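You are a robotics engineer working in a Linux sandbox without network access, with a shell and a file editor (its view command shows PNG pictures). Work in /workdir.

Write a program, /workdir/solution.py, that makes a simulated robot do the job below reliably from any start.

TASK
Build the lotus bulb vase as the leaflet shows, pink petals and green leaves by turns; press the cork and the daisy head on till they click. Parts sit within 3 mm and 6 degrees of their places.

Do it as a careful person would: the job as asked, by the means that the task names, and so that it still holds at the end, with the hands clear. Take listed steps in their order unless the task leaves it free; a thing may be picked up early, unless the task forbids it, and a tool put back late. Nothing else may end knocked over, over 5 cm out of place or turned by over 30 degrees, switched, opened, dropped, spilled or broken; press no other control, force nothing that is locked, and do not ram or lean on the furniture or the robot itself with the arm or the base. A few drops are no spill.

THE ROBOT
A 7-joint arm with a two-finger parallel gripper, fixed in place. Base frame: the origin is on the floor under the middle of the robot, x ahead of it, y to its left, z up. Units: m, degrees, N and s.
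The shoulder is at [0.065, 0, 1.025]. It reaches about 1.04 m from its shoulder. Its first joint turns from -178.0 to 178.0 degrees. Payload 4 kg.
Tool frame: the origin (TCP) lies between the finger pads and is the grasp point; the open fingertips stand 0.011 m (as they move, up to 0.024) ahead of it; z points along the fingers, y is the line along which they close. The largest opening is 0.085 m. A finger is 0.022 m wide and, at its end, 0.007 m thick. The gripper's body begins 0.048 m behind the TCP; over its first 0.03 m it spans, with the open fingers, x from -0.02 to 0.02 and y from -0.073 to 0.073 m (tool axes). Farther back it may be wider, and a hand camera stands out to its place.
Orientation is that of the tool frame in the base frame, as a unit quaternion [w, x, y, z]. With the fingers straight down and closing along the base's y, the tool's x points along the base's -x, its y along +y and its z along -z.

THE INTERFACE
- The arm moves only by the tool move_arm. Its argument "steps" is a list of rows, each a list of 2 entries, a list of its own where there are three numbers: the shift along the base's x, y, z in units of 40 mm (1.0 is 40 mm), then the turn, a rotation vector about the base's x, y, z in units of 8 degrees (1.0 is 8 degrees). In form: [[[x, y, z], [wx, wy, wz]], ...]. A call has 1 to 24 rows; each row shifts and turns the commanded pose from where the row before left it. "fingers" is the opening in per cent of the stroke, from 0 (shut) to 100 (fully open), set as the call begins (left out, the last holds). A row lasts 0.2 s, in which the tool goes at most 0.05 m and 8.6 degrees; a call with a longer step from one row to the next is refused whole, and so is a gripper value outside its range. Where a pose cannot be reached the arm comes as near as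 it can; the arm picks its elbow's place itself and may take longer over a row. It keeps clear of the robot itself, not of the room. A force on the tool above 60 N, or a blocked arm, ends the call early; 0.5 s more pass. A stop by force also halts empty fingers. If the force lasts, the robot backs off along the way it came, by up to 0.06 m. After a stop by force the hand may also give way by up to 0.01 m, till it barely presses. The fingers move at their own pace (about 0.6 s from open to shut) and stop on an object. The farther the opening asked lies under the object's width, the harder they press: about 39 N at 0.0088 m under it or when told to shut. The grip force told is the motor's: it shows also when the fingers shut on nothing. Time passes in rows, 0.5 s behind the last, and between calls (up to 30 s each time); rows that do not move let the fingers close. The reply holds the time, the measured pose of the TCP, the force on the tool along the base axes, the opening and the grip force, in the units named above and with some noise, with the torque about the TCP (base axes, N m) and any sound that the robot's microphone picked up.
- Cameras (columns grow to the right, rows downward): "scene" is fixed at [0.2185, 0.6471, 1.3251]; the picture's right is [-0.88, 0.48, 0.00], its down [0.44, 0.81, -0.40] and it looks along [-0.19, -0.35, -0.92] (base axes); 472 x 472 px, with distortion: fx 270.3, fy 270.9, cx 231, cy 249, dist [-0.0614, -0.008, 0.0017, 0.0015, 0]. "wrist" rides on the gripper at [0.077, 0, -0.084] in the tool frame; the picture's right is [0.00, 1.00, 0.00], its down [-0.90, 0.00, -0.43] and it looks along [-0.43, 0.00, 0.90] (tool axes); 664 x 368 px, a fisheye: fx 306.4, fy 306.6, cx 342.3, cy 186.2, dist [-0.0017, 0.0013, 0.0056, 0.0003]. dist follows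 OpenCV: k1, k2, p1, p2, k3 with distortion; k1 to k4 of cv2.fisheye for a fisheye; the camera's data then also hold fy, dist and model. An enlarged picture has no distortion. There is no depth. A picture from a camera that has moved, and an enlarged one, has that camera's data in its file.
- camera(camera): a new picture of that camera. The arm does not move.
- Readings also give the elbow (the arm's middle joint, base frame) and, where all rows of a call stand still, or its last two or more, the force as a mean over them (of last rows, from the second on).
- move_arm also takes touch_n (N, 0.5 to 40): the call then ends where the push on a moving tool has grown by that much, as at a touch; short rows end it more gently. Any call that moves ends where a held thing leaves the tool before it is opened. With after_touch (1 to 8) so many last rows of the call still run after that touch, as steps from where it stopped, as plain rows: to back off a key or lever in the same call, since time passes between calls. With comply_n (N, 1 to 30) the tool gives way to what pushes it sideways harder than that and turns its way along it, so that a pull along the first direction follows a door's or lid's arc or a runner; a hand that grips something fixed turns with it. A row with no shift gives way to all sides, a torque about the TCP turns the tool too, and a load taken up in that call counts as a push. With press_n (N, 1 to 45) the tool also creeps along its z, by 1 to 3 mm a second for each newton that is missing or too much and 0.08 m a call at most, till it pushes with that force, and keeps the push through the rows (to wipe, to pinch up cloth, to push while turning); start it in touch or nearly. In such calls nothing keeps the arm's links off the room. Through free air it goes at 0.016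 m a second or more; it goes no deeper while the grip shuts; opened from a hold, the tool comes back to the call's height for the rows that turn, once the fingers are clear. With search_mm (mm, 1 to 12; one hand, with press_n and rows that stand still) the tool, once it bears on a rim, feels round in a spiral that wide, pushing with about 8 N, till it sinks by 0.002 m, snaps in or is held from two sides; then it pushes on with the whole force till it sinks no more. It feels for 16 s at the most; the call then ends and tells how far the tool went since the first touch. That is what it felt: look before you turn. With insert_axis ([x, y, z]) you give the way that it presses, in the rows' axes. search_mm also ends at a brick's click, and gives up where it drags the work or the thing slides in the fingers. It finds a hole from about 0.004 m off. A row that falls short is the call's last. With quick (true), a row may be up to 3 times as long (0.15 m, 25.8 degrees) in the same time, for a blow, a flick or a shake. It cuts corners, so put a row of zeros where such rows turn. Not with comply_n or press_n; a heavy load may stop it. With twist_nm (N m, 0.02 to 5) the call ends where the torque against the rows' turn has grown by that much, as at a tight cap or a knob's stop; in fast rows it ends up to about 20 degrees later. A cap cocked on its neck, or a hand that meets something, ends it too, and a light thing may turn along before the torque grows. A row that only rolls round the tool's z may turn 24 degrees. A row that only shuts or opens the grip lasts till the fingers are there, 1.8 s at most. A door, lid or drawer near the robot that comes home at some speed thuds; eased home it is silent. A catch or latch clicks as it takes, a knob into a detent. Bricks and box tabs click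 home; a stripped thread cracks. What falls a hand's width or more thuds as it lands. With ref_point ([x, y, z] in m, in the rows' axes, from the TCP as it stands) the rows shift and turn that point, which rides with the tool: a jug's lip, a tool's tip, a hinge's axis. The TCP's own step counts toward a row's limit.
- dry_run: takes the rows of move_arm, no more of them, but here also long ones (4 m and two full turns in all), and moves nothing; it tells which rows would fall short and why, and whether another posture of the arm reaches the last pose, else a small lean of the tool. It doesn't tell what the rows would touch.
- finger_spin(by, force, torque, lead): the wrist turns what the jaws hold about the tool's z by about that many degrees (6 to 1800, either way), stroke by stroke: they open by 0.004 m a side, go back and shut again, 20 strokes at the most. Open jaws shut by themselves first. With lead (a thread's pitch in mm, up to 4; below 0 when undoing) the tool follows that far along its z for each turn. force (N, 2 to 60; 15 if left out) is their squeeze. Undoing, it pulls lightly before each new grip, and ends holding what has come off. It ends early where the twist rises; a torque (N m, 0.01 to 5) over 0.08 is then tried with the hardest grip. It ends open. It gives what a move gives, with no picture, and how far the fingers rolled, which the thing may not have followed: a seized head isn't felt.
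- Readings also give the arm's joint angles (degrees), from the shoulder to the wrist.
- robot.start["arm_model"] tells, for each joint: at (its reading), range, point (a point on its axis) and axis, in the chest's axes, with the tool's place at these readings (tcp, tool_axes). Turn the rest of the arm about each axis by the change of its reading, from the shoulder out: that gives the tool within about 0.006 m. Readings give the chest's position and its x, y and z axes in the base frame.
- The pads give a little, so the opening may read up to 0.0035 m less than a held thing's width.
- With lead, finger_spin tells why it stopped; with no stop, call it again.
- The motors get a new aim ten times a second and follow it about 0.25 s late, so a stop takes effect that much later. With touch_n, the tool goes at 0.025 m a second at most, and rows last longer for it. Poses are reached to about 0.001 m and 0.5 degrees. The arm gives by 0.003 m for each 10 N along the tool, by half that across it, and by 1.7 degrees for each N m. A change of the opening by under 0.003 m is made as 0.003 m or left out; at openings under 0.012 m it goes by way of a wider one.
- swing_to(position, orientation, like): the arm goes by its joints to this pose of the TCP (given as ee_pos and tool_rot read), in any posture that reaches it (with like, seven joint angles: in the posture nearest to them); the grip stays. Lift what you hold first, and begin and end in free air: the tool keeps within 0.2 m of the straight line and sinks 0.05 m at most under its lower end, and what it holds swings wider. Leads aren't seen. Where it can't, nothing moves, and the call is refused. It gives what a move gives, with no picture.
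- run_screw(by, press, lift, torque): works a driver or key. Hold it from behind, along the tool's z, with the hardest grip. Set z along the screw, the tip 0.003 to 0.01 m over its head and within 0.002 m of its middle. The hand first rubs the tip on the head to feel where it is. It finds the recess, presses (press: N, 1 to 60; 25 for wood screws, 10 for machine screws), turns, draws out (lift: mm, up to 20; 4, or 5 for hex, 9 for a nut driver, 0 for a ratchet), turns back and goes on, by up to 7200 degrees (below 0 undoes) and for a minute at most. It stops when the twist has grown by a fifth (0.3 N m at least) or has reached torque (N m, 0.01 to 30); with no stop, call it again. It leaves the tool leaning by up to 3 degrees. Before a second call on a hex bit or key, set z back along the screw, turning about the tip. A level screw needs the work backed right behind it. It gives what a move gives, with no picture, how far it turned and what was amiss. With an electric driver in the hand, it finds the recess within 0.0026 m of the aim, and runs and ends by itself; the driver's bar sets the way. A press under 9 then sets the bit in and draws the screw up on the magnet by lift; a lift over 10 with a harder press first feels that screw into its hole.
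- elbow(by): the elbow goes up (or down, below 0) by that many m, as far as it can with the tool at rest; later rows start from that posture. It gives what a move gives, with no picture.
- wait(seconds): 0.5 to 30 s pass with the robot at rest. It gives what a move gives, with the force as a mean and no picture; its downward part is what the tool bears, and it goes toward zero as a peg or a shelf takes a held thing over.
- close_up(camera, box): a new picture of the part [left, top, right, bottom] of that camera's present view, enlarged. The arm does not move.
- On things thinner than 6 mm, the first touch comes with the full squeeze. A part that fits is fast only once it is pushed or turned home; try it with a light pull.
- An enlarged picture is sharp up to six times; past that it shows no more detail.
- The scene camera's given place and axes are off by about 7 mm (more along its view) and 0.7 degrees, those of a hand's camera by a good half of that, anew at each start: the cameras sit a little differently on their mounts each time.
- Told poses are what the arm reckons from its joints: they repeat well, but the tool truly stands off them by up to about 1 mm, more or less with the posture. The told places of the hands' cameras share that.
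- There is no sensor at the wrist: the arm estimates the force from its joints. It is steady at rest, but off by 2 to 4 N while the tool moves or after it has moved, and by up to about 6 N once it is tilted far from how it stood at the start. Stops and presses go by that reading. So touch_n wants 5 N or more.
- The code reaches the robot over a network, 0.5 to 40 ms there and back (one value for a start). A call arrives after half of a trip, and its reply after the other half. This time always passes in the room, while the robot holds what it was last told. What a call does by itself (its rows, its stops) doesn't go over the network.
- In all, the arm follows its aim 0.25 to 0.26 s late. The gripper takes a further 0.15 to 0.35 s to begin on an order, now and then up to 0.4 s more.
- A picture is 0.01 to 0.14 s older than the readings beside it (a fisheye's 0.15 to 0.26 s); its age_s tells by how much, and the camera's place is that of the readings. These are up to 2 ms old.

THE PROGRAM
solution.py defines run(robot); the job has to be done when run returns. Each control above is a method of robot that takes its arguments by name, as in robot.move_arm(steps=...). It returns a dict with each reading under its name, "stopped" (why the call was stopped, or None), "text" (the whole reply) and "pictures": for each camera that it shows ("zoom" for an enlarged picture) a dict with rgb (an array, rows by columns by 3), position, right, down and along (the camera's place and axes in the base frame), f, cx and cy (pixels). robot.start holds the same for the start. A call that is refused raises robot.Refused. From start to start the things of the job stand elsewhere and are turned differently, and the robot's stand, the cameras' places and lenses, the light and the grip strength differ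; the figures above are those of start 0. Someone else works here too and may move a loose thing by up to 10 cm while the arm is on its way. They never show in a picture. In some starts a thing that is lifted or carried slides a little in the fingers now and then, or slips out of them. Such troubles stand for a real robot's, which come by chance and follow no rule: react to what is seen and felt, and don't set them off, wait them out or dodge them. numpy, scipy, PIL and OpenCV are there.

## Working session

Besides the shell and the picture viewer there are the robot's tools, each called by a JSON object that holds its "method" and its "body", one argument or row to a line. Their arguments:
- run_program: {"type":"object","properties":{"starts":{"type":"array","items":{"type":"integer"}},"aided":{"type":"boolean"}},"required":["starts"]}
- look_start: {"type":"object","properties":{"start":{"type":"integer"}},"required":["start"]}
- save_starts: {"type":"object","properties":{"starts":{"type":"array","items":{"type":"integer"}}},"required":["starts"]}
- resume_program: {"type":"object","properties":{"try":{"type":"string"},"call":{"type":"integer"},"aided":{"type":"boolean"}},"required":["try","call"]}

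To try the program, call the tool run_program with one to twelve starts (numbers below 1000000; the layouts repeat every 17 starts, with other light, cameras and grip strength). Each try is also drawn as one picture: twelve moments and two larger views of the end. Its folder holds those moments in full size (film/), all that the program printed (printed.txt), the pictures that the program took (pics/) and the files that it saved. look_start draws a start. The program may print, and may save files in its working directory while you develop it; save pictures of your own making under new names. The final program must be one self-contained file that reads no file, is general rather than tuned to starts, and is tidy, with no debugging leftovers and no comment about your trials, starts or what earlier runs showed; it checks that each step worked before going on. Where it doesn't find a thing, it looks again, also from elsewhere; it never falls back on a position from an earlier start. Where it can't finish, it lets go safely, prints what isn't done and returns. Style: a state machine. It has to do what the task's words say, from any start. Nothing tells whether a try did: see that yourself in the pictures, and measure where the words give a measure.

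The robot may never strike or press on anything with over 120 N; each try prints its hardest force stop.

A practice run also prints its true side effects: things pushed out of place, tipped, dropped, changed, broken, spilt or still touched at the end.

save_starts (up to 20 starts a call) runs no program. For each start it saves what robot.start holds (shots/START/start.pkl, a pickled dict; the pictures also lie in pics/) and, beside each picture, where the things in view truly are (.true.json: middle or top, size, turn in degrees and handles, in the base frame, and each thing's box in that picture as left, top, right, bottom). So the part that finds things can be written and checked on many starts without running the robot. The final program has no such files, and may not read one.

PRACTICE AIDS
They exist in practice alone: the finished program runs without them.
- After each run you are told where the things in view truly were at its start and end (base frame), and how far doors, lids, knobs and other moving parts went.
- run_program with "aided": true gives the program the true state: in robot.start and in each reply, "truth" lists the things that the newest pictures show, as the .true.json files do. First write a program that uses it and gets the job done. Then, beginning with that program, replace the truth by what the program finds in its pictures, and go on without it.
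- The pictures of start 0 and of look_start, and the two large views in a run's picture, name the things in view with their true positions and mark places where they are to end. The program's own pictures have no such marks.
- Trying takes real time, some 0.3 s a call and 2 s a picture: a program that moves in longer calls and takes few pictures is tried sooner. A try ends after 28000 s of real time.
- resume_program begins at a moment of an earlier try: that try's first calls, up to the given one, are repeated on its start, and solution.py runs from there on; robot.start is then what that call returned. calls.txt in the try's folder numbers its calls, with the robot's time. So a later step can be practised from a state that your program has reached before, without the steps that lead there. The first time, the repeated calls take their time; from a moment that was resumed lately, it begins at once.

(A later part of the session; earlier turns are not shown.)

```bash
cd /workdir && cat src/10_geometry.py src/20_arm.py
```

```text
"""Builds the lotus bulb vase: ring, bulb, ring, cork, petals, leaves, stem, daisy head.

Every part is found in the hand camera's pictures by fitting its known outline, is looked at again
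in the fingers, and is checked in its place before the next one is fetched.  Lengths are in metres
and angles in degrees; a pose is a 4 x 4 matrix.
"""
from collections import Counter, namedtuple
from contextlib import suppress
from functools import lru_cache
from itertools import chain, product
from operator import itemgetter

import cv2
import numpy as np
from scipy import ndimage
from scipy.optimize import least_squares
from scipy.spatial.transform import Rotation

MM = 0.001
UP = np.array([0.0, 0.0, 1.0])
first, inverse = itemgetter(0), np.linalg.inv


class Setback(Exception):
    """A step did not work; the state machine looks again and retries."""


class Lost(Setback):
    """A part was not found anywhere on the table."""


class OutOfGrasp(Setback):
    """No grip fits a part where it lies."""


class DiscMoved(Setback):
    """The disc's slots do not show where they were."""


# ---------------------------------------------------------------------------------- geometry

def unit(v):
    v = np.asarray(v, float)
    return v / np.maximum(np.linalg.norm(v, axis=-1, keepdims=True), 1e-12)


def length(v):
    return np.linalg.norm(v, axis=-1)


def wrap(degrees):
    return (degrees + 180.0) % 360.0 - 180.0


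def heading(degrees):
    a = np.radians(degrees)
    return np.stack([np.cos(a), np.sin(a), 0 * a], -1)


def azimuth(v):
    return np.degrees(np.arctan2(v[..., 1], v[..., 0]))


def between(a, b):
    return np.degrees(np.arccos(np.clip((unit(a) * unit(b)).sum(-1), -1, 1)))


def tipped(towards, degrees):
    """The upward direction, tipped by some degrees towards an azimuth."""
    a = np.radians(degrees)
    return np.cos(a) * UP + np.sin(a) * heading(towards)


def spin(vector):
    return Rotation.from_rotvec(vector).as_matrix()


def turn(axis, degrees):
    return spin(unit(axis) * np.radians(degrees))


def turn_of(matrix):
    return Rotation.from_matrix(matrix).as_rotvec()


def swing(a, b):
    """The shortest turn that brings direction a onto direction b."""
    axis = np.cross(a, b)
    if length(axis) < 1e-9:
        axis = np.cross(a, [0.6, 0.8, 0.1])
    return turn(axis, between(a, b))


def frame(rotation=np.eye(3), origin=(0.0, 0.0, 0.0)):
    pose = np.eye(4)
    pose[:3, :3], pose[:3, 3] = rotation, origin
    return pose


def place(pose, points):
    return np.asarray(points) @ pose[:3, :3].T + pose[:3, 3]


def place_balls(pose, balls):
    return np.c_[place(pose, balls[:, :3]), balls[:, 3]]


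def shifted(pose, by):
    return frame(pose[:3, :3], pose[:3, 3] + by)


def along(pose, by):
    return shifted(pose, by * axis_of(pose))


def yawed(degrees, at=(0.0, 0.0, 0.0)):
    return frame(turn(UP, degrees), at)


def level(pose):
    return frame(origin=origin(pose))


def resting(yaw, tilt, twist):
    return turn(UP, yaw) @ turn([0, 1, 0], tilt) @ turn(UP, twist)


def origin(pose):
    return pose[..., :3, 3]


def axis_of(pose):
    return pose[..., :3, 2]


def tilt_of(pose):
    return between(axis_of(pose), UP)


def lean_of(hand):
    return between(-axis_of(hand), UP)


def gap(a, b):
    """Distance and angle between two poses."""
    return length(origin(a) - origin(b)), np.degrees(length(turn_of(a[:3, :3].T @ b[:3, :3])))


def hand_turn(yaw, back=UP):
    """The hand with its camera side towards `yaw`, then leaned until its back end points along `back`."""
    side = heading(yaw)
    return swing(UP, back) @ np.stack([side, np.cross(side, UP), -UP], 1)


def hand_yaw(pose):
    return azimuth(swing(-axis_of(pose), UP) @ pose[:3, 0])


def hand_at(rotation, point, ahead, aside=0.0):
    """The hand's pose that has `point` this far ahead of the TCP and towards the camera side."""
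    return frame(rotation, point - ahead * rotation[:, 2] - aside * rotation[:, 0])


# --------------------------------------------------------------------------------------- arm

STROKE = 0.085
STILL = [[0.0, 0.0, 0.0], [0.0, 0.0, 0.0]]


def fingertip(opening):
    """How far the fingertips stand ahead of the TCP."""
    return np.sqrt(0.057 ** 2 - (opening / 2 - 0.0047) ** 2) - 0.0327


@lru_cache(None)
def hand_boxes(opening):
    """The hand as boxes in the tool frame: their middles and half sizes.  The first two are the pads."""
    h, tip = opening / 2 / MM, fingertip(opening) / MM
    swung = np.arcsin(37.8 / 57) - np.arcsin((h - 4.7) / 57) - 0.13
    knuckle = np.array([30.6 + 31.8 * np.cos(swung), -83.8 + 31.8 * np.sin(swung)])
    pairs = [(11, h, h + 7, tip - 37.5, tip),
             (8.5, h + 7, h + 13, tip - 40, tip - 5),
             (14, h, h + 22, tip - 58, tip - 36),
             (19, 0.5 * h + 3, h + 14, -80, tip - 42),
             (14, 24, knuckle[0] + 5, -95, knuckle[1])]
    pairs += [(14, y - 12, y + 7, z - 8, z + 8) for y, z in np.linspace([h + 26, tip - 51], knuckle, 4)]
    spans = [s for x, y0, y1, z0, z1 in pairs for s in ((-x, x, y0, y1, z0, z1), (-x, x, -y1, -y0, z0, z1))]
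    spans += [(-16, 16, -42, 42, -105, -48), (-37.5, 37.5, -24, 24, -150, -104), (-24, 24, -37.5, 37.5, -150, -104),
              (-54, -30, -18, 18, -121, -85), (62, 99, -15, 15, -117, -84), (35, 65, -8, 8, -128, -104),
              (30, 80, -47, 47, -168, -140), (-42, 42, -42, 42, -355, -150)]
    spans = np.array(spans).reshape(-1, 3, 2) * MM
    return spans.mean(2), np.abs(np.diff(spans, axis=2)[..., 0]) / 2


@lru_cache(None)
def hand_dots(opening):
    """Points along the edges of the hand's boxes."""
    dots = []
    for middle, half in zip(*hand_boxes(opening)):
        counts = 2 + (half / (4 * MM if middle[2] > -0.04 else 10 * MM)).astype(int)
        grid = np.array(list(product(*[np.linspace(-1, 1, count) for count in counts])))
        dots.append(middle + half * grid[(np.abs(grid) == 1).sum(1) >= 2])
    return np.concatenate(dots)


def box_gaps(balls, opening):
    """The gap between each ball (last axis: x, y, z in the tool frame, and radius) and each box of the hand."""
    middles, halves = hand_boxes(opening)
    beyond = np.abs(balls[..., None, :3] - middles) - halves
    return length(np.maximum(beyond, 0)) + np.minimum(beyond.max(-1), 0) - balls[..., 3:]


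class Arm:
    """Sends rows, and keeps the latest readings and the pose that the motors aim at."""

    def __init__(self, robot):
        self.robot = robot
        model = robot.start["arm_model"]
        joints = np.array(model["point"])
        self.shoulder = np.array(robot.start["chest position"]) + [joints[0, 0], joints[0, 1], joints[1, 2]]
        self.links = length(joints[3] - joints[1]), length(joints[5] - joints[3]), length(model["tcp"] - joints[5])
        self.clicked = False
        self.take(robot.start)
        self.aim = self.pose

    def take(self, reply):
        w, x, y, z = reply["tool_rot"]
        self.pose = frame(Rotation.from_quat([x, y, z, w]).as_matrix(), reply["ee_pos"])
        self.opening = round(reply["grip_width"], 4)
        self.force = np.array(reply["ft_force"])
        self.joints = np.array(reply["joint angles"])
        self.elbow = np.array(reply["elbow"])
        self.stopped = reply["stopped"]
        self.clicked |= any(word in str(reply.get("heard")) for word in ("snap", "click"))

    def send(self, rows, **options):
        self.take(self.robot.move_arm(steps=rows, **options))

    def follow(self, poses, step=0.035, **options):
        """Goes through the poses in straight lines; False if the arm was stopped on the way."""
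        rows, last = [], self.aim
        for pose in poses:
            shift = origin(pose) - origin(last)
            rotation = np.degrees(turn_of(pose[:3, :3] @ last[:3, :3].T))
            count = int(max(length(shift) / step, length(rotation) / 7.0)) + 1
            rows += [[(shift / count / 0.04).tolist(), (rotation / count / 8.0).tolist()]] * count
            last = pose
        for start in range(0, len(rows), 24):
            self.send(rows[start:start + 24], **options)
            if self.stopped:
                self.aim = self.pose
                return False
        distance, angle = gap(last, self.pose)
        if distance > 3 * MM or angle > 1.5:
            self.aim = self.pose
        else:
            miss = turn_of(self.pose[:3, :3] @ last[:3, :3].T)
            self.aim = frame(spin(0.4 * miss) @ last[:3, :3], origin(last) + 0.4 * (origin(self.pose) - origin(last)))
        return True

    def settle(self, pose, back, tolerance, point=(0.0, 0.0, 0.0)):
        """Comes at `pose` from the side `back` until, for all the joints' friction, a point of the hand is on its line."""
        for _ in range(7):
            miss = place(self.pose, point) - place(pose, point)
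            if length(miss - 0.8 * back * (miss @ back)) < tolerance and gap(self.pose, pose)[1] < 0.7:
                return
            if not self.follow([shifted(pose, 3.9 * MM * back), pose], step=MM, touch_n=9):
                return

    def grip(self, opening):
        self.send([STILL] * 3, fingers=float(np.clip(100 * opening / STROKE, 0, 100)))

    def push(self, axis, force, travel):
        """Pushes until a click, this force or this travel, then eases off; the hand is kept on its line as the arm gives."""
        start, unloaded = self.pose, self.force

        def creep(by):
            miss = origin(start) - origin(self.pose)
            shift = 0.85 * (miss - axis * (miss @ axis)) + by * axis
            rotation = 0.6 * turn_of(start[:3, :3] @ self.pose[:3, :3].T)
            self.send([[(shift / 0.04).tolist(), (np.degrees(rotation) / 8.0).tolist()], STILL, STILL])
            self.aim = self.pose if self.stopped else frame(spin(rotation) @ self.aim[:3, :3], origin(self.aim) + shift)
            return (unloaded - self.force) @ axis

        for _ in range(45):
            if creep(2 * MM) > force or self.clicked or self.stopped or (origin(self.pose) - origin(start)) @ axis > travel:
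                break
        for _ in range(40):
            if creep(-2.5 * MM) < 2 or (origin(self.pose) - origin(start)) @ axis < 0:
                break

    def rest(self):
        self.take(self.robot.wait(seconds=0.5))

    def raise_elbow(self):
        """Brings the elbow back up to the posture that `posture` reckons with."""
        if length(self.posture(self.pose)[0] - self.elbow) > 0.06:
            self.take(self.robot.elbow(by=0.3))
            self.aim = self.pose

    def posture(self, poses):
        """For hand poses, with the elbow up: its place, its bend, and the wrist's twist, flex and roll."""
        upper, fore, hand = self.links
        z, side = axis_of(poses), poses[..., :3, 0]
        wrist = origin(poses) - hand * z
        offset = wrist - self.shoulder
        outward = unit(offset * [1, 1, 0])
        bend = np.arccos(np.clip((length(offset) ** 2 - upper ** 2 - fore ** 2) / (2 * upper * fore), -1, 1))
        raised = np.radians(between(offset, UP)) - np.arctan2(fore * np.sin(bend), upper + fore * np.cos(bend))
        elbow = self.shoulder + upper * (np.sin(raised)[..., None] * outward + np.cos(raised)[..., None] * UP)
        forearm = unit(wrist - elbow)
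        hinge = unit(np.cross(forearm, z))
        roll = np.degrees(np.arctan2((side * hinge).sum(-1), (side * np.cross(z, hinge)).sum(-1)))
        return elbow, np.degrees(bend), between(hinge, np.cross(UP, outward)), between(forearm, z), roll

    def ease(self, poses):
        """Degrees that the joints have to spare at these poses; below zero a pose is out of reach."""
        _, bend, twist, flex, roll = self.posture(poses)
        return np.min([bend - 18, 138 - bend, 115 - twist, flex - 14, 110 - flex, 170 - np.abs(roll)], 0)
```

```bash
cd /workdir && cat src/30_camera.py src/50_scene.py
```

```text
# ------------------------------------------------------------------------------------ camera

NOMINAL_MOUNT = frame(np.stack([[0, 1, 0], unit([-0.9026, 0, -0.4305]), unit([-0.4305, 0, 0.9026])], 1),
                      [0.0767, 0.0, -0.0846])


class Camera:
    """The hand camera.  Its place on the hand is refined by `calibrate`."""

    def __init__(self, arm):
        self.arm = arm
        self.mount = NOMINAL_MOUNT
        self.lens = arm.robot.start["pictures"]["wrist"]

    def pixels(self, points):
        """Fisheye pixels of points given in the camera's axes."""
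        radius = np.maximum(length(points[..., :2]), 1e-9)
        angle = np.arctan2(radius, points[..., 2])
        bent = angle * np.polyval(list(self.lens["dist"][::-1]) + [1], angle ** 2)
        return self.lens["f"] * points[..., :2] * (bent / radius)[..., None] + [self.lens["cx"], self.lens["cy"]]

    def wide(self):
        return Shot(self, self.arm.robot.camera(camera="wrist")["pictures"]["wrist"])

    def box(self, point, radius):
        """The square of the present view that holds what lies within `radius` of a point."""
        seen = place(inverse(self.arm.pose @ self.mount), point)
        height, width = self.lens["rgb"].shape[:2]
        half = int(np.clip(self.lens["f"] * np.arctan(radius / length(seen)), 45, height // 2))
        u, v = np.clip(self.pixels(seen), half, [width - half, height - half]).astype(int).tolist()
        return [u - half, v - half, u + half, v + half]

    def enlarge(self, box):
        return Shot(self, self.arm.robot.close_up(camera="wrist", box=box)["pictures"]["zoom"])

    def zoom(self, point, radius):
        return self.enlarge(self.box(point, radius))

    def calibrate(self, shots, sightings):
        """Finds the mount with which all sightings of one level thing agree; returns the thing's pose."""
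        seen = [inverse(shot.pose) @ pose for shot, pose in zip(shots, sightings)]

        def unpack(x):
            return NOMINAL_MOUNT @ frame(spin(x[3:6]), x[:3]), frame(spin(x[9] * UP), x[6:9])

        def misfit(x):
            mount, thing = unpack(x)
            misses = [inverse(thing) @ shot.hand @ mount @ pose for shot, pose in zip(shots, seen)]
            return np.concatenate([np.r_[origin(m), 0.08 * turn_of(m[:3, :3])] for m in misses] + [0.02 * x[:3]]) / MM

        guess = np.r_[np.zeros(6), origin(sightings[0]), np.radians(azimuth(sightings[0][:3, 0]))]
        result = least_squares(misfit, guess, loss="soft_l1", f_scale=0.4, x_scale=MM)
        if np.std(result.fun) > 0.6:
            raise Setback("the views of the disc disagree")
        self.mount, thing = unpack(result.x)
        return thing


class Shot:
    """One picture, with the hand's pose and opening at the time.

    `echoes` are the same cut-out taken with the hand elsewhere: only what rides with the hand has edges in all of them.
    """

    def __init__(self, camera, picture):
        self.camera = camera
        self.rgb = np.asarray(picture["rgb"])
        self.image = cv2.GaussianBlur(self.rgb.astype(np.float32), (0, 0), 0.9)
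        self.size = np.array(self.rgb.shape[1::-1])
        self.fisheye = picture.get("model") == "fisheye"
        self.focal, self.centre = picture["f"], np.array([picture["cx"], picture["cy"]])
        told = np.stack([picture["right"], picture["down"], picture["along"]], 1)
        self.hand = frame(spin(turn_of(told @ NOMINAL_MOUNT[:3, :3].T)), origin(camera.arm.pose))
        self.opening, self.mask, self.echoes = camera.arm.opening, None, []

    @property
    def pose(self):
        return self.hand @ self.camera.mount

    @property
    def eye(self):
        return origin(self.pose)

    def project(self, points):
        seen = place(inverse(self.pose), points)
        if self.fisheye:
            return self.camera.pixels(seen)
        return self.focal * seen[..., :2] / np.maximum(seen[..., 2:], 1e-4) + self.centre

    def ray(self, pixels):
        flat = (np.asarray(pixels, float) - self.centre) / self.focal
        if self.fisheye:
            angle = np.maximum(length(flat), 1e-9)[..., None]
            flat = flat * np.tan(np.minimum(angle, 1.5)) / angle
        return unit(np.concatenate([flat, np.ones_like(flat[..., :1])], -1) @ self.pose[:3, :3].T)

    def at_height(self, pixels, height):
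        ray = self.ray(pixels)
        return self.eye + ray * (height - self.eye[2]) / np.minimum(ray[..., 2:], -1e-3)

    def scale(self, point):
        """Pixels per metre at a point."""
        return self.focal / length(point - self.eye)

    def sample(self, pixels, image=None):
        image = self.image if image is None else image
        flat = pixels.reshape(-1, 2).astype(np.float32)
        grid = np.pad(flat, ((0, -len(flat) % 512), (0, 0))).reshape(-1, 512, 2)
        values = cv2.remap(image, grid, None, cv2.INTER_LINEAR, borderMode=cv2.BORDER_REPLICATE)
        return values.reshape((-1,) + image.shape[2:])[:len(flat)].reshape(pixels.shape[:-1] + image.shape[2:])

    def sees(self, points, margin=0.7 * MM):
        """Which points are inside the picture and not behind the fingers."""
        pixels = self.project(points)
        middles, halves = hand_boxes(self.opening)
        near = middles[:, 2] > -0.08
        eye = origin(self.camera.mount)
        ray = (place(inverse(self.hand), points) - eye)[:, None] + 1e-12
        low = (middles[near] - halves[near] - margin - eye) / ray
        high = (middles[near] + halves[near] + margin - eye) / ray
        enter, leave = np.minimum(low, high).max(2), np.maximum(low, high).min(2)
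        hidden = ((enter < leave) & (enter < 1) & (leave > 0)).any(1)
        return ~hidden & (pixels > 4).all(1) & (pixels < self.size - 5).all(1)

    def unhidden(self):
        """A picture that is 1 where the view passes the fingers, and 0 on them and at the rim."""
        if self.mask is None:
            pixels = np.moveaxis(np.mgrid[2:self.size[1]:6, 2:self.size[0]:6][::-1], 0, -1)
            seen = self.sees(self.eye + self.ray(pixels.reshape(-1, 2)), 2 * MM).reshape(pixels.shape[:2])
            self.mask = cv2.resize(seen.astype(np.float32), tuple(self.size.tolist()), interpolation=cv2.INTER_NEAREST)
            self.mask[-3:], self.mask[:, -3:] = 0, 0
        return self.mask

    def edges(self, points, outwards, reach, tint=None):
        """The strongest edge near each point, searched across the outline: pixel, normal and strength."""
        pixels = self.project(points)
        normal = unit(outwards)
        offsets = np.arange(-reach - 1, reach + 1.01, 0.5)
        line = pixels[:, None] + offsets[:, None] * normal[:, None]
        beside = 1.5 * normal[:, None, ::-1] * [1, -1]
        slope = np.inf
        for image in [self.image] + self.echoes:
            colours = np.mean([self.sample(line + side * beside, image) for side in (-1, 0, 1)], 0)
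            if tint is None:
                slope = np.minimum(slope, length(colours[:, 2:] - colours[:, :-2]))
            else:
                slope = np.minimum(slope, 100 * np.maximum(tint(colours[:, :-2]) - tint(colours[:, 2:]), 0))
        offsets = offsets[1:-1]
        peaks = (slope[:, 1:-1] >= slope[:, :-2]) & (slope[:, 1:-1] >= slope[:, 2:])
        merit = np.sqrt(slope[:, 1:-1]) * peaks * np.exp(-0.5 * (offsets[1:-1] / reach) ** 2)
        best, rows = np.argmax(merit, 1) + 1, np.arange(len(points))
        before, top, after = slope[rows, best - 1], slope[rows, best], slope[rows, best + 1]
        offset = offsets[best] + 0.5 * np.clip(0.5 * (before - after) / np.minimum(before - 2 * top + after, -1e-6), -1, 1)
        return pixels + offset[:, None] * normal, normal, top * (merit.max(1) > 0)

    def outline(self, shape, pose, screen=None):
        """The shape's visible edge points in its own frame, and the picture directions across them."""
        points, tangents, outwards = shape.outline(place(inverse(pose), self.eye))
        seen = self.sees(place(pose, points))
        if screen is not None:
            seen &= ~screen(place(pose, points), self.eye)
        points, tangents, outwards = points[seen], tangents[seen], outwards[seen]
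        pixels = self.project(place(pose, points))
        across = unit(self.project(place(pose, points + 1e-4 * tangents)) - pixels)[:, ::-1] * [1, -1]
        side = ((self.project(place(pose, points + 1e-4 * outwards)) - pixels) * across).sum(1)
        return points, across * np.where(side < 0, -1, 1)[:, None]


def fit(shape, guess, shots, slack, about=None, screen=None, reaches=(2.0, 1.0, 0.5, 0.3)):
    """Moves a shape until its outline lies on the pictures' edges.

    `slack` is how far the guess may be off: mm along, then degrees round, the axes of the frame `about`.
    `screen(points, eye)` tells which points other things hide.  `reaches` are the search widths in mm.
    Returns the pose and the share of the outline that was found.
    """
    about = guess if about is None else about
    held = inverse(about) @ guess
    stiffness = 1 / np.r_[np.multiply(slack[:3], MM), np.radians(slack[3:]), 0.05 * MM] ** 2
    change, support = np.zeros(7), 0.0

    def moved(by):
        return about @ frame(spin(by[3:6]), by[:3]) @ held

    for reach in reaches:
        found, total, pose = [], 0, moved(change)
        for shot in shots:
            points, across = shot.outline(shape, pose, screen)
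            total += len(points)
            if len(points):
                scale = shot.scale(origin(pose)) * MM
                pixels, normal, strength = shot.edges(place(pose, points), across, max(reach * scale, 2.5),
                                                      shape.tint if reach > 0.6 else None)
                keep = strength > 3.0
                found.append((shot, points[keep], pixels[keep], normal[keep], max(scale, 4.0)))
        if sum(len(f[1]) for f in found) < 12:
            return guess, 0.0

        def misses(by):
            """In mm across the outline; the last entry of `by` lets all edges lie a little outside it."""
            return by[6] / MM + np.concatenate([((shot.project(place(moved(by), points)) - pixels) * normal).sum(1) / scale
                                                for shot, points, pixels, normal, scale in found])

        miss = misses(change)
        slopes = np.stack([(misses(change + nudge) - miss) / 1e-5 for nudge in 1e-5 * np.eye(7)], 1)
        step = np.zeros(7)
        for spread in reach * np.array([0.8, 0.5, 0.3, 0.2, 0.2]):
            weight = 0.1 / spread ** 2 / (1 + ((miss + slopes @ step) / spread) ** 2) ** 2
            step = -np.linalg.solve(slopes.T @ (slopes * weight[:, None]) + np.diag(stiffness),
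                                    slopes.T @ (weight * miss) + stiffness * change)
        change = change + step
        support = np.sum(np.abs(miss + slopes @ step) < 0.2) / total
    return moved(change), support


# ------------------------------------------------------------------------------------- scene

class Thing:
    """Something on the table; while its place is unknown `pose` is None, and `last` is where it may be."""

    def __init__(self, name, shape, pose=None):
        self.name, self.shape, self.pose, self.last = name, shape, pose, None

    def forget(self):
        if self.pose is not None:
            self.pose, self.last = None, self.pose

    def balls(self):
        return place_balls(self.pose, self.shape.balls)

    def solids(self):
        return [planes @ inverse(self.pose) for planes in self.shape.solids]


def depth_in(planes, points):
    """How far points are outside a convex solid; below zero they are inside it."""
    return (points @ planes[:, :3].T + planes[:, 3]).max(-1)


class Scene:
    """The table and everything known to be on it."""
    NEAR = 0.02

    def __init__(self, table):
        self.table, self.ground = table, Thing("table", Shape(), frame())
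        self.disc, self.leaflet = Thing("disc", DISC), Thing("leaflet", Leaflet())
        self.boards = [Thing("petal board", PETAL_BOARD), Thing("trimmings board", TRIMMINGS_BOARD)]
        self.parts = [Thing(name, shape) for name, shape in
                      [("large ring", LARGE_RING), ("bulb", BULB), ("small ring", SMALL_RING), ("cork", CORK)] +
                      4 * [("petal", PETAL)] + 4 * [("leaf", LEAF)] + [("stem", STEM), ("daisy", DAISY)]]

    def known(self, skip=()):
        return [thing for thing in [self.disc, self.leaflet] + self.boards + self.parts
                if thing.pose is not None and thing not in skip]

    def floor(self, points):
        """The height of the table, board, holder or disc under each point."""
        height = np.full(points.shape[:-1], self.table)
        for thing in self.known([self.leaflet]):
            for planes in thing.solids():
                over = depth_in(planes[:-1], points) < 0
                height = np.where(over, np.maximum(height, -planes[-1, 3]), height)
        return height

    def sunk(self, shape, pose):
        """How far the shape reaches into what is under it."""
        balls = place_balls(pose, shape.balls)
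        return (self.floor(balls[:, :3]) + balls[:, 3] - balls[:, 2]).max()

    def dropped(self, shape, pose):
        """The pose moved up or down until the shape rests on what is under it."""
        return shifted(pose, UP * self.sunk(shape, pose))

    def laid(self, shape, pose):
        """The pose turned and lowered into the nearest way of resting on a level floor."""
        middle = frame(origin=shape.middle(pose))
        ups = np.array([resting(0, tilt, twist + angle)[2] for tilt, twist, sunk in shape.rests if not sunk for angle in shape.turns])
        up = pose[:3, :3] @ ups[(ups @ pose[2, :3]).argmax()]
        return self.dropped(shape, middle @ frame(swing(up, UP)) @ inverse(middle) @ pose)

    def settled(self, shape, pose):
        """The pose made to rest exactly on what is under it, if it nearly does so."""
        laid = self.laid(shape, pose)
        return laid if gap(laid, pose)[1] < 4 and length(shape.middle(laid) - shape.middle(pose)) < 2.5 * MM else pose

    def room_for(self, part, pose):
        """The gap between a part at this pose and the nearest other part."""
        balls = place_balls(pose, part.shape.balls)
        others = np.concatenate([thing.balls() for thing in self.known([part])])
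        return np.min(length(balls[:, None, :3] - others[:, :3]) - balls[:, 3:] - others[:, 3], initial=self.NEAR)

    def showing(self, shape, pose):
        """The shape without the part of it that stands in a slot."""
        sunk = round(self.sunk(shape, pose) / MM)
        return shape.above(sunk if sunk > 3 and tilt_of(pose) < 35 else 0)

    def free_mouths(self, base):
        """The slots of a thing that no part stands in or lies on."""
        taken = np.concatenate([thing.balls() for thing in self.known()] + [np.zeros((0, 4))])[:, :3]
        return [mouth for mouth in base.shape.mouths if (length(taken - place(base.pose, origin(mouth))) > 6 * MM).all()]

    def screen(self, *skip):
        """A test for which points the other things hide from an eye."""
        balls = np.concatenate([thing.balls() for thing in self.known(skip)] + [np.zeros((0, 4))])
        balls[:, 3] = np.maximum(balls[:, 3] + 0.5 * MM, 3 * MM)
        solids = [planes for thing in self.known(skip + (self.leaflet,)) for planes in thing.solids()]

        def hidden(points, eye):
            sight, middles = unit(points - eye), balls[:, :3] - eye
            ahead = sight @ middles.T
            crossed = (middles ** 2).sum(1) - ahead ** 2 < balls[:, 3] ** 2
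            behind = (crossed & (ahead > 0) & (ahead < length(points - eye)[:, None] + balls[:, 3] - 2 * MM)).any(1)
            for planes, back in product(solids, (0, 5 * MM, 12 * MM)):
                behind |= depth_in(planes, points - back * sight) < -0.5 * MM
            return behind
        return hidden

    def claims(self, path, part):
        """Whether a line of sight ends on the leaflet, on the bulb or on another part of the same kind."""
        for thing in self.known([part]):
            if thing is self.leaflet and depth_in(thing.solids()[0], path).min() < -Leaflet.MARGIN:
                return True
            if thing.shape in (BULB, part.shape):
                balls = thing.balls()
                if (length(path[:, None] - balls[:, :3]) - np.maximum(balls[:, 3], 4 * MM)).min() < 0:
                    return True
        return False

    def gaps(self, hands, opening, skip=(), load=np.zeros((0, 4))):
        """For each hand pose, the gap from the hand and its load to the table and to each thing."""
        body = np.r_[beads(hand_dots(opening), 0), load]
        points = body[:, :3] @ hands[:, :3, :3].transpose(0, 2, 1) + origin(hands)[:, None]
        radii = np.broadcast_to(body[:, 3], points.shape[:2])
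        columns = [(points[..., 2] - radii).min(1) - self.table]
        for thing in self.known(skip):
            nearest = np.full(len(hands), self.NEAR)
            for planes in thing.solids():
                low = points[..., 2] - radii < self.NEAR - planes[-1, 3]
                np.minimum.at(nearest, np.nonzero(low)[0], depth_in(planes, points[low]) - radii[low])
            if len(thing.shape.balls):
                nearest = np.minimum(nearest, self.ball_gaps(thing.balls(), hands, opening, load))
            columns.append(nearest)
        return np.stack(columns, 1)

    def ball_gaps(self, balls, hands, opening, load):
        middle = balls[:, :3].mean(0)
        balls = np.r_[[[*middle, (length(balls[:, :3] - middle) + balls[:, 3]).max()]], balls]
        local = np.concatenate([(balls[:, :3] - origin(hands)[:, None]) @ hands[:, :3, :3],
                                np.broadcast_to(balls[:, 3:], (len(hands), len(balls), 1))], 2)

        def gaps(some):
            nearest = box_gaps(some, opening).min(-1)
            if len(load):
                nearest = np.minimum(nearest, (length(some[..., None, :3] - load[:, :3]) - load[:, 3]).min(-1) - some[..., 3])
            return nearest

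        nearest = np.full(len(hands), self.NEAR)
        close = np.nonzero(gaps(local[:, 0]) < self.NEAR)[0]
        for start in range(0, len(close), 100):
            nearest[close[start:start + 100]] = gaps(local[close[start:start + 100], 1:]).min(1)
        return nearest
```

```bash
cd /workdir && cat src/40_shapes.py
```

```text
# ------------------------------------------------------------------------------------ shapes
# Sizes are written in mm.  Every shape stands on its own z axis.

# The hand's pose in the part's frame, the width held, how awkward it is, and a shift (tool axes) that presses it on the floor.
Grip = namedtuple("Grip", "hand width cost sink", defaults=[np.zeros(3)])

# Colours, as ranges of log(red / green), log(green / blue) and log(green), measured against the disc's white.
PINK = ((0.33, 1.1), (-0.4, 0.04), (-1.8, 0.1))
LEAF_GREEN = ((-2.0, 0.07), (0.8, 3.0), (-1.8, 0.1))
STEM_GREEN = ((-2.5, -0.6), (0.6, 3.0), (-1.8, 0.2))
YELLOW = ((0.08, 0.32), (1.0, 3.5), (-0.9, 0.5))
TAN = ((0.245, 0.44), (0.45, 1.3), (-1.6, 0.1))
SALMON = ((0.18, 0.55), (-0.08, 0.16), (-0.75, 0.5))
WHITE = ((-0.1, 0.09), (-0.12, 0.15), (-1.0, 0.6))
BLACK = ((-1.5, 1.5), (-1.5, 1.5), (-5.0, -1.7))
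PALE_WOOD = ((0.06, 0.32), (0.18, 0.6), (-0.8, 0.5))


def pinkness(rgb):
    return (0.5 * (rgb[..., 0] + rgb[..., 2]) - rgb[..., 1]) / (rgb.mean(-1) + 10)


def greenness(rgb):
    return (rgb[..., 1] - 0.7 * rgb[..., 0] - 0.3 * rgb[..., 2]) / (rgb.mean(-1) + 10)


def darkness(rgb):
    return -np.log(rgb.mean(-1) + 20)


def line(a, b, outward, spacing):
    count = max(1, int(length(b - a) / spacing))
    share = (np.arange(count)[:, None] + 0.5) / count
    return a + share * (b - a), np.tile(unit(b - a), (count, 1)), np.tile(outward, (count, 1))


def circle(radius, height, spacing):
    outward = heading(np.linspace(0, 360, max(12, int(2 * np.pi * radius / spacing)), endpoint=False))
    return radius * outward + height * UP, np.cross(UP, outward), outward


def polygon(corners, spacing):
    """The sides of a level polygon whose corners run anticlockwise."""
    return [line(a, b, unit(np.cross(b - a, UP)), spacing) for a, b in zip(corners, np.roll(corners, -1, 0))]


def joined(pieces):
    return [np.concatenate(column) for column in zip(*pieces)]


def core(radius, *heights):
    """Points in and round the axis, for a shape's marks."""
    return MM * np.concatenate([np.r_[[height * UP], radius * heading(np.arange(0, 360, 60)) + height * UP]
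                                for height in heights])


def beads(points, radius):
    return np.c_[points, np.full(len(points), radius)]


def prism(corners):
    """The planes (normal, offset) that bound everything under a level polygon."""
    normals = unit(np.cross(np.roll(corners, -1, 0) - corners, UP))
    return np.r_[np.c_[normals, -(normals * corners).sum(1)], [[0, 0, 1, -corners[0, 2]]]]


class Shape:
    """What a thing looks like, what room it takes and how it may be held.

    `outline(eye)` gives the edge points seen from a place, their tangents, and directions out of the shape.
    `balls` and `solids` fill it, `turns` leave it the same to the fingers, and `rests` are the ways in which it
    may lie about: its tilt, its turn about its own axis, and how deep it stands in a holder.  `marks` are sets of
    points inside it with the colour that shows there; it is noticed by a `patch` of the first colour
    (inner radius, outer radius, and the least share of it that has this colour).
    """
    tint, marks, patch = None, (), None
    balls, solids = np.zeros((0, 4)), ()
    turns, spins = np.arange(360), [0]
    grips, rests, mouths = (), (), ()

    def marks_from(self, eye):
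        return self.marks

    def above(self, sunk):
        """The shape as it shows when it stands this deep in a holder."""
        return self

    def middle(self, pose):
        return place(pose, 0.5 * (self.balls[:, :3].min(0) + self.balls[:, :3].max(0)))

    def extent(self):
        return (length(self.balls[:, :3] - self.middle(frame())) + self.balls[:, 3]).max()

    def twin(self, pose, like):
        """Of the poses that differ from `pose` only by one of the shape's turns, the nearest to `like`."""
        twins = pose @ np.array([yawed(angle) for angle in self.turns])
        return twins[(twins[:, :3, :3] * like[:3, :3]).sum((1, 2)).argmax()]

    def allow(self, height, width, depths, pitches, asides=(0,), side=0, cost=0.0):
        """Adds the grips across `width` at this height for which the hand clears the shape."""
        for depth, pitch, aside in product(depths, pitches, asides):
            rotation = turn(UP, side) @ turn([0, 1, 0], pitch) @ hand_turn(0)
            hand = hand_at(rotation, height * MM * UP, fingertip(width * MM) - depth * MM, aside * MM)
            gaps = box_gaps(place_balls(inverse(hand), self.balls), width * MM)
            if gaps[:, :2].min() > -0.6 * MM and gaps[:, 2:].min() > -0.1 * MM:
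                awkward = min(abs(pitch) / 45, 1.6) ** 2 + 0.5 * (1 - depth / max(depths)) + abs(aside) / 10
                self.add_grip(hand, width, cost + awkward)

    def add_grip(self, hand, width, cost, sink=np.zeros(3)):
        """A grip costs more where the camera sees the held part end on, or square from the side."""
        view = between(origin(hand @ NOMINAL_MOUNT), UP)
        self.grips += (Grip(hand, width * MM, cost + np.interp(view, (0, 20, 55, 80), (2, 0, 0, 1.5)), sink),)


class Lathe(Shape):
    """A turned shape, given by (radius, height) from the foot up; `rims` are circles that show as edges."""

    def __init__(self, profile, rims, rests, marks, patch):
        self.profile, self.rests, self.marks, self.patch = np.array(profile) * MM, rests, marks, patch
        self.rims = joined([circle(radius * MM, height * MM, 1.2 * MM) for radius, height in rims])
        corners = np.r_[[[0, self.profile[0, 1]]], self.profile, [[0, self.profile[-1, 1]]]]
        corners = np.insert(corners, 1, 0, axis=1)
        skin = joined([line(a, b, unit(np.cross([0, 1, 0], b - a)), MM) for a, b in zip(corners, corners[1:])])
        self.flanks = [column[np.abs(skin[2][:, 0]) > 0.1] for column in skin]
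        middles = np.arange(corners[0, 2] + 2 * MM, corners[-1, 2] - MM, 3 * MM)[:, None] * UP
        inner = np.c_[middles, length(middles[:, None] - skin[0]).min(1)]
        outer = [(r, z) for r, z in rims if (r, z) in profile]
        self.balls = np.concatenate([inner] + [beads(circle((r - 0.5) * MM, np.clip(z, 0.5, profile[-1][1] - 0.5) * MM,
                                                           4 * MM)[0], 0.5 * MM) for r, z in outer])

    def hides(self, points, eye):
        path = points[:, None] + unit(eye - points)[:, None] * MM * np.geomspace(0.6, 90, 40)[:, None]
        radius = np.interp(path[..., 2], self.profile[:, 1] + 1e-9 * np.arange(len(self.profile)), self.profile[:, 0], 0, 0)
        return (length(path[..., :2]) < radius - 0.08 * MM).any(1)

    def pieces(self, eye):
        points, tangents, normals = self.flanks
        cosine = ((normals * points).sum(1) - normals[:, 2] * eye[2]) / (normals[:, 0] * length(eye[:2]) + 1e-12)
        edge = np.abs(cosine) < 1
        pieces = [self.rims]
        for sign in (-1, 1):
            outward = heading(azimuth(eye) + sign * np.degrees(np.arccos(cosine[edge])))
            columns = [column[edge, :1] * outward + column[edge, 2:] * UP for column in self.flanks]
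            kept = np.unique(np.cumsum(length(np.diff(columns[0], axis=0, prepend=0))) // MM, return_index=True)[1]
            pieces.append([column[kept] for column in columns])
        return pieces

    def outline(self, eye):
        columns = joined(self.pieces(eye))
        shown = ~self.hides(columns[0], eye)
        return [column[shown] for column in columns]


class Daisy(Lathe):
    """A hub and a boss, with eight flat petals between them."""
    RADIUS, UNDERSIDE, TOP = 28 * MM, 8.9 * MM, 10.4 * MM
    spins = np.arange(0, 45, 5)

    def __init__(self):
        super().__init__([(7, 0), (7, 10.4), (8.5, 10.4), (8.5, 18.5), (5, 22)], [(7, 0), (8.5, 18.5), (5, 22)],
                         [(0, 0, 0), (27, 22.5, 0), (153, 22.5, 0), (180, 0, 0)],
                         [(WHITE, MM * (21 * heading(np.arange(0, 360, 45)) + 10 * UP)), (YELLOW, core(4, 20))], (14, 26, 0.3))
        side = [(15, 5.5), (19, 7.5), (24.5, 6.75), (28, 3)]
        corners = np.array([(x, -y, 0) for x, y in side] + [(x, y, 0) for x, y in side[::-1]]) * MM
        petals = [place(yawed(45 * k), corners) for k in range(8)]
        self.petals = joined([piece for petal in petals for piece in polygon(petal, 1.6 * MM)[:-1]])
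        middle = 0.5 * (self.UNDERSIDE + self.TOP)
        self.balls = np.concatenate([self.balls] + [beads(circle(r * MM, middle, 4 * MM)[0], 0.75 * MM)
                                                    for r in (12, 17, 22, 27.2)])

    def marks_from(self, eye):
        return self.marks if eye[2] > self.TOP else [self.marks[0], (STEM_GREEN, core(4, 2))]

    def pieces(self, eye):
        points, tangents, outwards = self.petals
        return super().pieces(eye) + [(points + UP * (self.TOP if eye[2] > self.TOP else self.UNDERSIDE), tangents, outwards)]

    def hides(self, points, eye):
        share = (0.5 * (self.UNDERSIDE + self.TOP) - points[:, 2]) / (eye[2] - points[:, 2])
        crossing = points + share[:, None] * (eye - points)
        return super().hides(points, eye) | (share > 0) & (length(crossing[:, :2]) < self.RADIUS)


class Ring(Shape):
    """Pearls with spacers between them; the origin is the ring's middle."""
    rests, spins = [(0, 0, 0)], np.arange(0, 25, 4)

    def __init__(self, radius, pearl, count):
        self.radius, self.pearl = radius * MM, pearl * MM
        self.balls = beads(self.radius * heading(np.linspace(0, 360, 2 * count, endpoint=False)), self.pearl)
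        self.marks, self.patch = [(WHITE, self.balls[::2, :3])], (radius - pearl, radius + pearl, 0.35)

    def outline(self, eye):
        middles = self.balls[::2, :3]
        sight = unit(eye - middles)
        tangent = np.cross(UP, middles)
        across = unit(np.cross(tangent, sight))
        beside = np.cross(sight, across)
        pieces = []
        for angle in np.radians(np.add.outer([0, 180], [-30, -15, 0, 15, 30]).ravel()):
            outward = np.cos(angle) * across + np.sin(angle) * beside
            pieces.append((middles + self.pearl * outward, np.cross(sight, outward), outward))
        return joined(pieces)


class Stick(Shape):
    """A petal or leaf: x across its width, y through its thickness, z from its foot to its tip."""
    turns = np.array([0, 180])
    rests, patch = [(0, 90, 10), (2.7, 90, 10), (90, 90, 0)], (0, 16, 0.08)

    def __init__(self, size, tint, colour, sunk=0):
        self.tint = tint
        self.above = lru_cache(None)(lambda sunk: Stick(size, tint, colour, sunk))
        self.marks = [(colour, MM * np.array(list(product((-5, 0, 5), [0], np.linspace(16, size - 14, 6)))))]
        side = ([(9, sunk)] if sunk else [(7.4, 0), (9, 1.6)]) + [(9, size - 32), (7.8, size - 21), (5.5, size - 10.5), (0, size)]
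        self.corners = np.array([(x, 0, z) for x, z in side + [(-x, z) for x, z in side[-2::-1]]]) * [0.99, 1, 1] * MM
        widths, heights = zip(*side)
        self.balls = np.array([(share * (np.interp(z, heights, widths) - 1), 0, z, 1)
                               for z in np.linspace(1, size - 2, size // 5) for share in (-1, 0, 1)]) * MM

    def outline(self, eye):
        front = np.array([0, np.sign(eye[1]) * MM, 0])
        pieces = []
        for a, b in zip(self.corners, np.roll(self.corners, -1, 0)):
            outward = unit(np.cross([0, 1, 0], b - a))
            face = -front if outward @ (eye - a) > 0 else front
            pieces.append(line(a + face, b + face, outward, 0.6 * MM if a[2] == b[2] else 1.5 * MM))
        return joined(pieces)

    def allow_corners(self, *heights):
        """Adds the grips for a stick that lies on one face, with a corner of the fingertips reaching past the other.

        Where there is no room under the stick, the corners are pressed on the floor, which holds less well.
        """
        deep = [(slant, 5, 1.0) for slant in (-60, -50, -40, -30, -15, 15, 30, 45)]
        shallow = [(-40, -1, 7.0), (-25, -1, 3.0), (-12, -1, 3.5), (12, -1, 3.5), (25, -1, 3.0), (40, -1, 7.0)]
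        for height, (slant, depth, cost), sign in product(heights, deep + shallow, (-1, 1)):
            rotation = turn(UP, 90) @ turn([0, 1, 0], sign * (90 + slant)) @ hand_turn(0)
            down = np.array([0, -sign * MM, 0])
            hand = hand_at(rotation, height * MM * UP + depth * down, fingertip(18 * MM), np.sign(sign * slant) * 11 * MM)
            self.add_grip(hand, 18, cost + abs(height - heights[0]) / 20, 7 * down @ rotation * (depth < 0))


class Slots(Shape):
    """Slots for sticks; each mouth is a pose with its x axis along the slot."""
    tint = staticmethod(darkness)

    def __init__(self, mouths):
        self.mouths, pieces = mouths, []
        for mouth, sign in product(mouths, (-1, 1)):
            beside, out = MM * mouth[:3, :2].T
            side, end = origin(mouth) + sign * 1.32 * out, origin(mouth) + sign * 9.33 * beside
            pieces.append(line(side - 8.5 * beside, side + 8.5 * beside, sign * unit(out), 1.5 * MM))
            pieces.append(line(end - 0.6 * out, end + 0.6 * out, sign * unit(beside), 0.39 * MM))
        self.edges = joined(pieces)

    def outline(self, eye):
        return self.edges


class Disc(Slots):
    """The slotted disc; its origin is the middle of its top face, with a slot on its x axis."""
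    RADIUS, THICKNESS, HUB, SLOT_RADIUS, SLOT_DEPTH, SLANT = 75 * MM, 20 * MM, 8 * MM, 50 * MM, 14.3 * MM, 20.0
    turns = np.arange(0, 360, 45)

    def __init__(self):
        super().__init__([yawed(way - 90, self.SLOT_RADIUS * heading(way)) for way in range(0, 360, 45)])
        self.solids = [prism(circle(self.RADIUS, 0, 1)[0]), prism(circle(18 * MM, self.HUB, 1)[0])]
        self.seats = [along(mouth @ frame(turn([1, 0, 0], -self.SLANT)), -self.SLOT_DEPTH) for mouth in self.mouths]


class Board(Shape):
    """A board with its holders, each given as x and y of its middle, its sizes along them, and its top."""
    SIZE, THICKNESS, HOLDER, SLOT_DEPTH = (240, 260), 8, 19, 10

    def __init__(self, holders, slots=()):
        slabs = [np.array([(x + i * a / 2, y + j * b / 2, top) for i, j in ((-1, -1), (1, -1), (1, 1), (-1, 1))]) * MM
                 for x, y, a, b, top in [(0, 0, *self.SIZE, self.THICKNESS)] + holders]
        self.solids = [prism(slab) for slab in slabs]
        self.edges = joined([piece for slab in slabs for piece in polygon(slab, 4 * MM)])
        self.mouths = [yawed(90, MM * np.array(slot)) for slot in slots]

    def outline(self, eye):
        return self.edges


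class Leaflet(Shape):
    """The leaflet's A-frame; its origin is the middle of the printed face's lower edge, and y points behind."""
    WIDTH, DEPTH, HEIGHT, MARGIN = 0.42, 0.193, 0.265, 0.008

    def __init__(self):
        foot, ridge = np.array([self.WIDTH / 2, 0, 0]), np.array([0, self.DEPTH / 2, self.HEIGHT])
        front, back = unit(np.cross(foot, ridge)), unit(np.cross(foot, ridge)) * [1, -1, 1]
        planes = np.array([[*front, 0], [*back, -back @ ridge], [1, 0, 0, -foot[0]], [-1, 0, 0, -foot[0]], [*UP, -ridge[2]]])
        self.solids = [planes - [0, 0, 0, self.MARGIN]]
        self.edges = joined([line(-foot, foot, -ridge, 5 * MM), line(foot, foot + ridge, foot, 3 * MM),
                             line(-foot, ridge - foot, -foot, 3 * MM)])

    def outline(self, eye):
        return self.edges


PITCHES = np.arange(-170, 181, 10)
GLOBE = [(30 * np.cos(a), 41.5 + 30 * np.sin(a)) for a in np.radians(np.arange(-55, 41, 0.5))]

BULB = Lathe([(11, 0), (12, 1.5), (12, 10), (17, 10), (17, 12), (15, 12), (15, 15.5)] + GLOBE +
             [(19, 69), (16.2, 76), (14.4, 83), (13.4, 88), (12.9, 91), (12.9, 108.4), (12.2, 110)],
             [(11, 0), (17, 10), (12.2, 110), (9.8, 110)], [(0, 0, 0), (0, 0, 10), (105, 0, 0)],
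             [(SALMON, core(20, 32, 51)), (BLACK, core(5, 102))], (0, 31, 0.15))
BULB.allow(100, 26, [8], [-20, -10, 0, 10, 20])
BULB.allow(41.5, 60, [8, 13], PITCHES, cost=0.5)

CORK = Lathe([(8, 0), (9.4, 2.5), (9.4, 10), (13.5, 10), (13.5, 20.8), (12.5, 22)],
             [(8, 0), (13.5, 10), (12.5, 22), (3.5, 22)], [(0, 0, 0), (67, 0, 0), (90, 0, 0), (180, 0, 0)],
             [(TAN, np.r_[core(6, 4), core(10, 13, 19)])], (0, 12, 0.4))
CORK.allow(16, 27, [3, 4.5], PITCHES)
CORK.allow(15, 27, [3], [-150, -140, -130, -50, -40, 40, 50, 130, 140, 150], asides=(-6, 6))

STEM = Lathe([(2, 0), (2, 33), (4, 33), (6.5, 36.8), (6.5, 47), (4, 50), (2, 50), (2, 67), (3, 67), (4.5, 70), (2, 70), (2, 78)],
             [(2, 0), (6.5, 47), (4.5, 70), (2, 78)], [(0, 0, 12), (83, 0, 0), (95, 0, 0)],
             [(STEM_GREEN, np.r_[core(4, 39, 45), core(0.5, 22, 62)])], (0, 8, 0.35))
STEM.tint = greenness
STEM.allow(42, 13, [3, 7], PITCHES, asides=(-6, 0, 6))

DAISY = Daisy()
DAISY.allow(15, 17, [3.2], [0])
DAISY.allow(15, 17, [2], [-10, 10], cost=0.2)

LARGE_RING, SMALL_RING = Ring(23.5, 3.8, 15), Ring(18.5, 3.0, 14)
LARGE_RING.allow(0, 54.6, [3.0], [0])
SMALL_RING.allow(0, 43, [2.2, 4], [0])

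PETAL, LEAF = Stick(88, pinkness, PINK), Stick(66, greenness, LEAF_GREEN)
PETAL.allow(40, 18, [6], np.arange(-30, 31, 5), side=90)
LEAF.allow(30, 18, [6], np.arange(-30, 31, 5), side=90)
LEAF.allow(30, 18, [4], np.arange(-20, 21, 5), asides=(-6, 6), side=90)
PETAL.allow_corners(44, 55, 28, 12)
LEAF.allow_corners(33, 22, 10)

DISC = Disc()
BRIDGE = np.array([-28.75, -45, 16]) * MM  # the middle of a stick that lies across the inner rails of the trimmings board
PETAL_BOARD = Board([(0, 0, 200, 130, 18)], product((-75, -25, 25, 75), (-40, 40), [18]))
TRIMMINGS_BOARD = Board([(0, 70, 220, 70, 20)] + [(x, -45, 6, 60, 15) for x in (-76.7, -53.3, -4.2, 14.2)])
```

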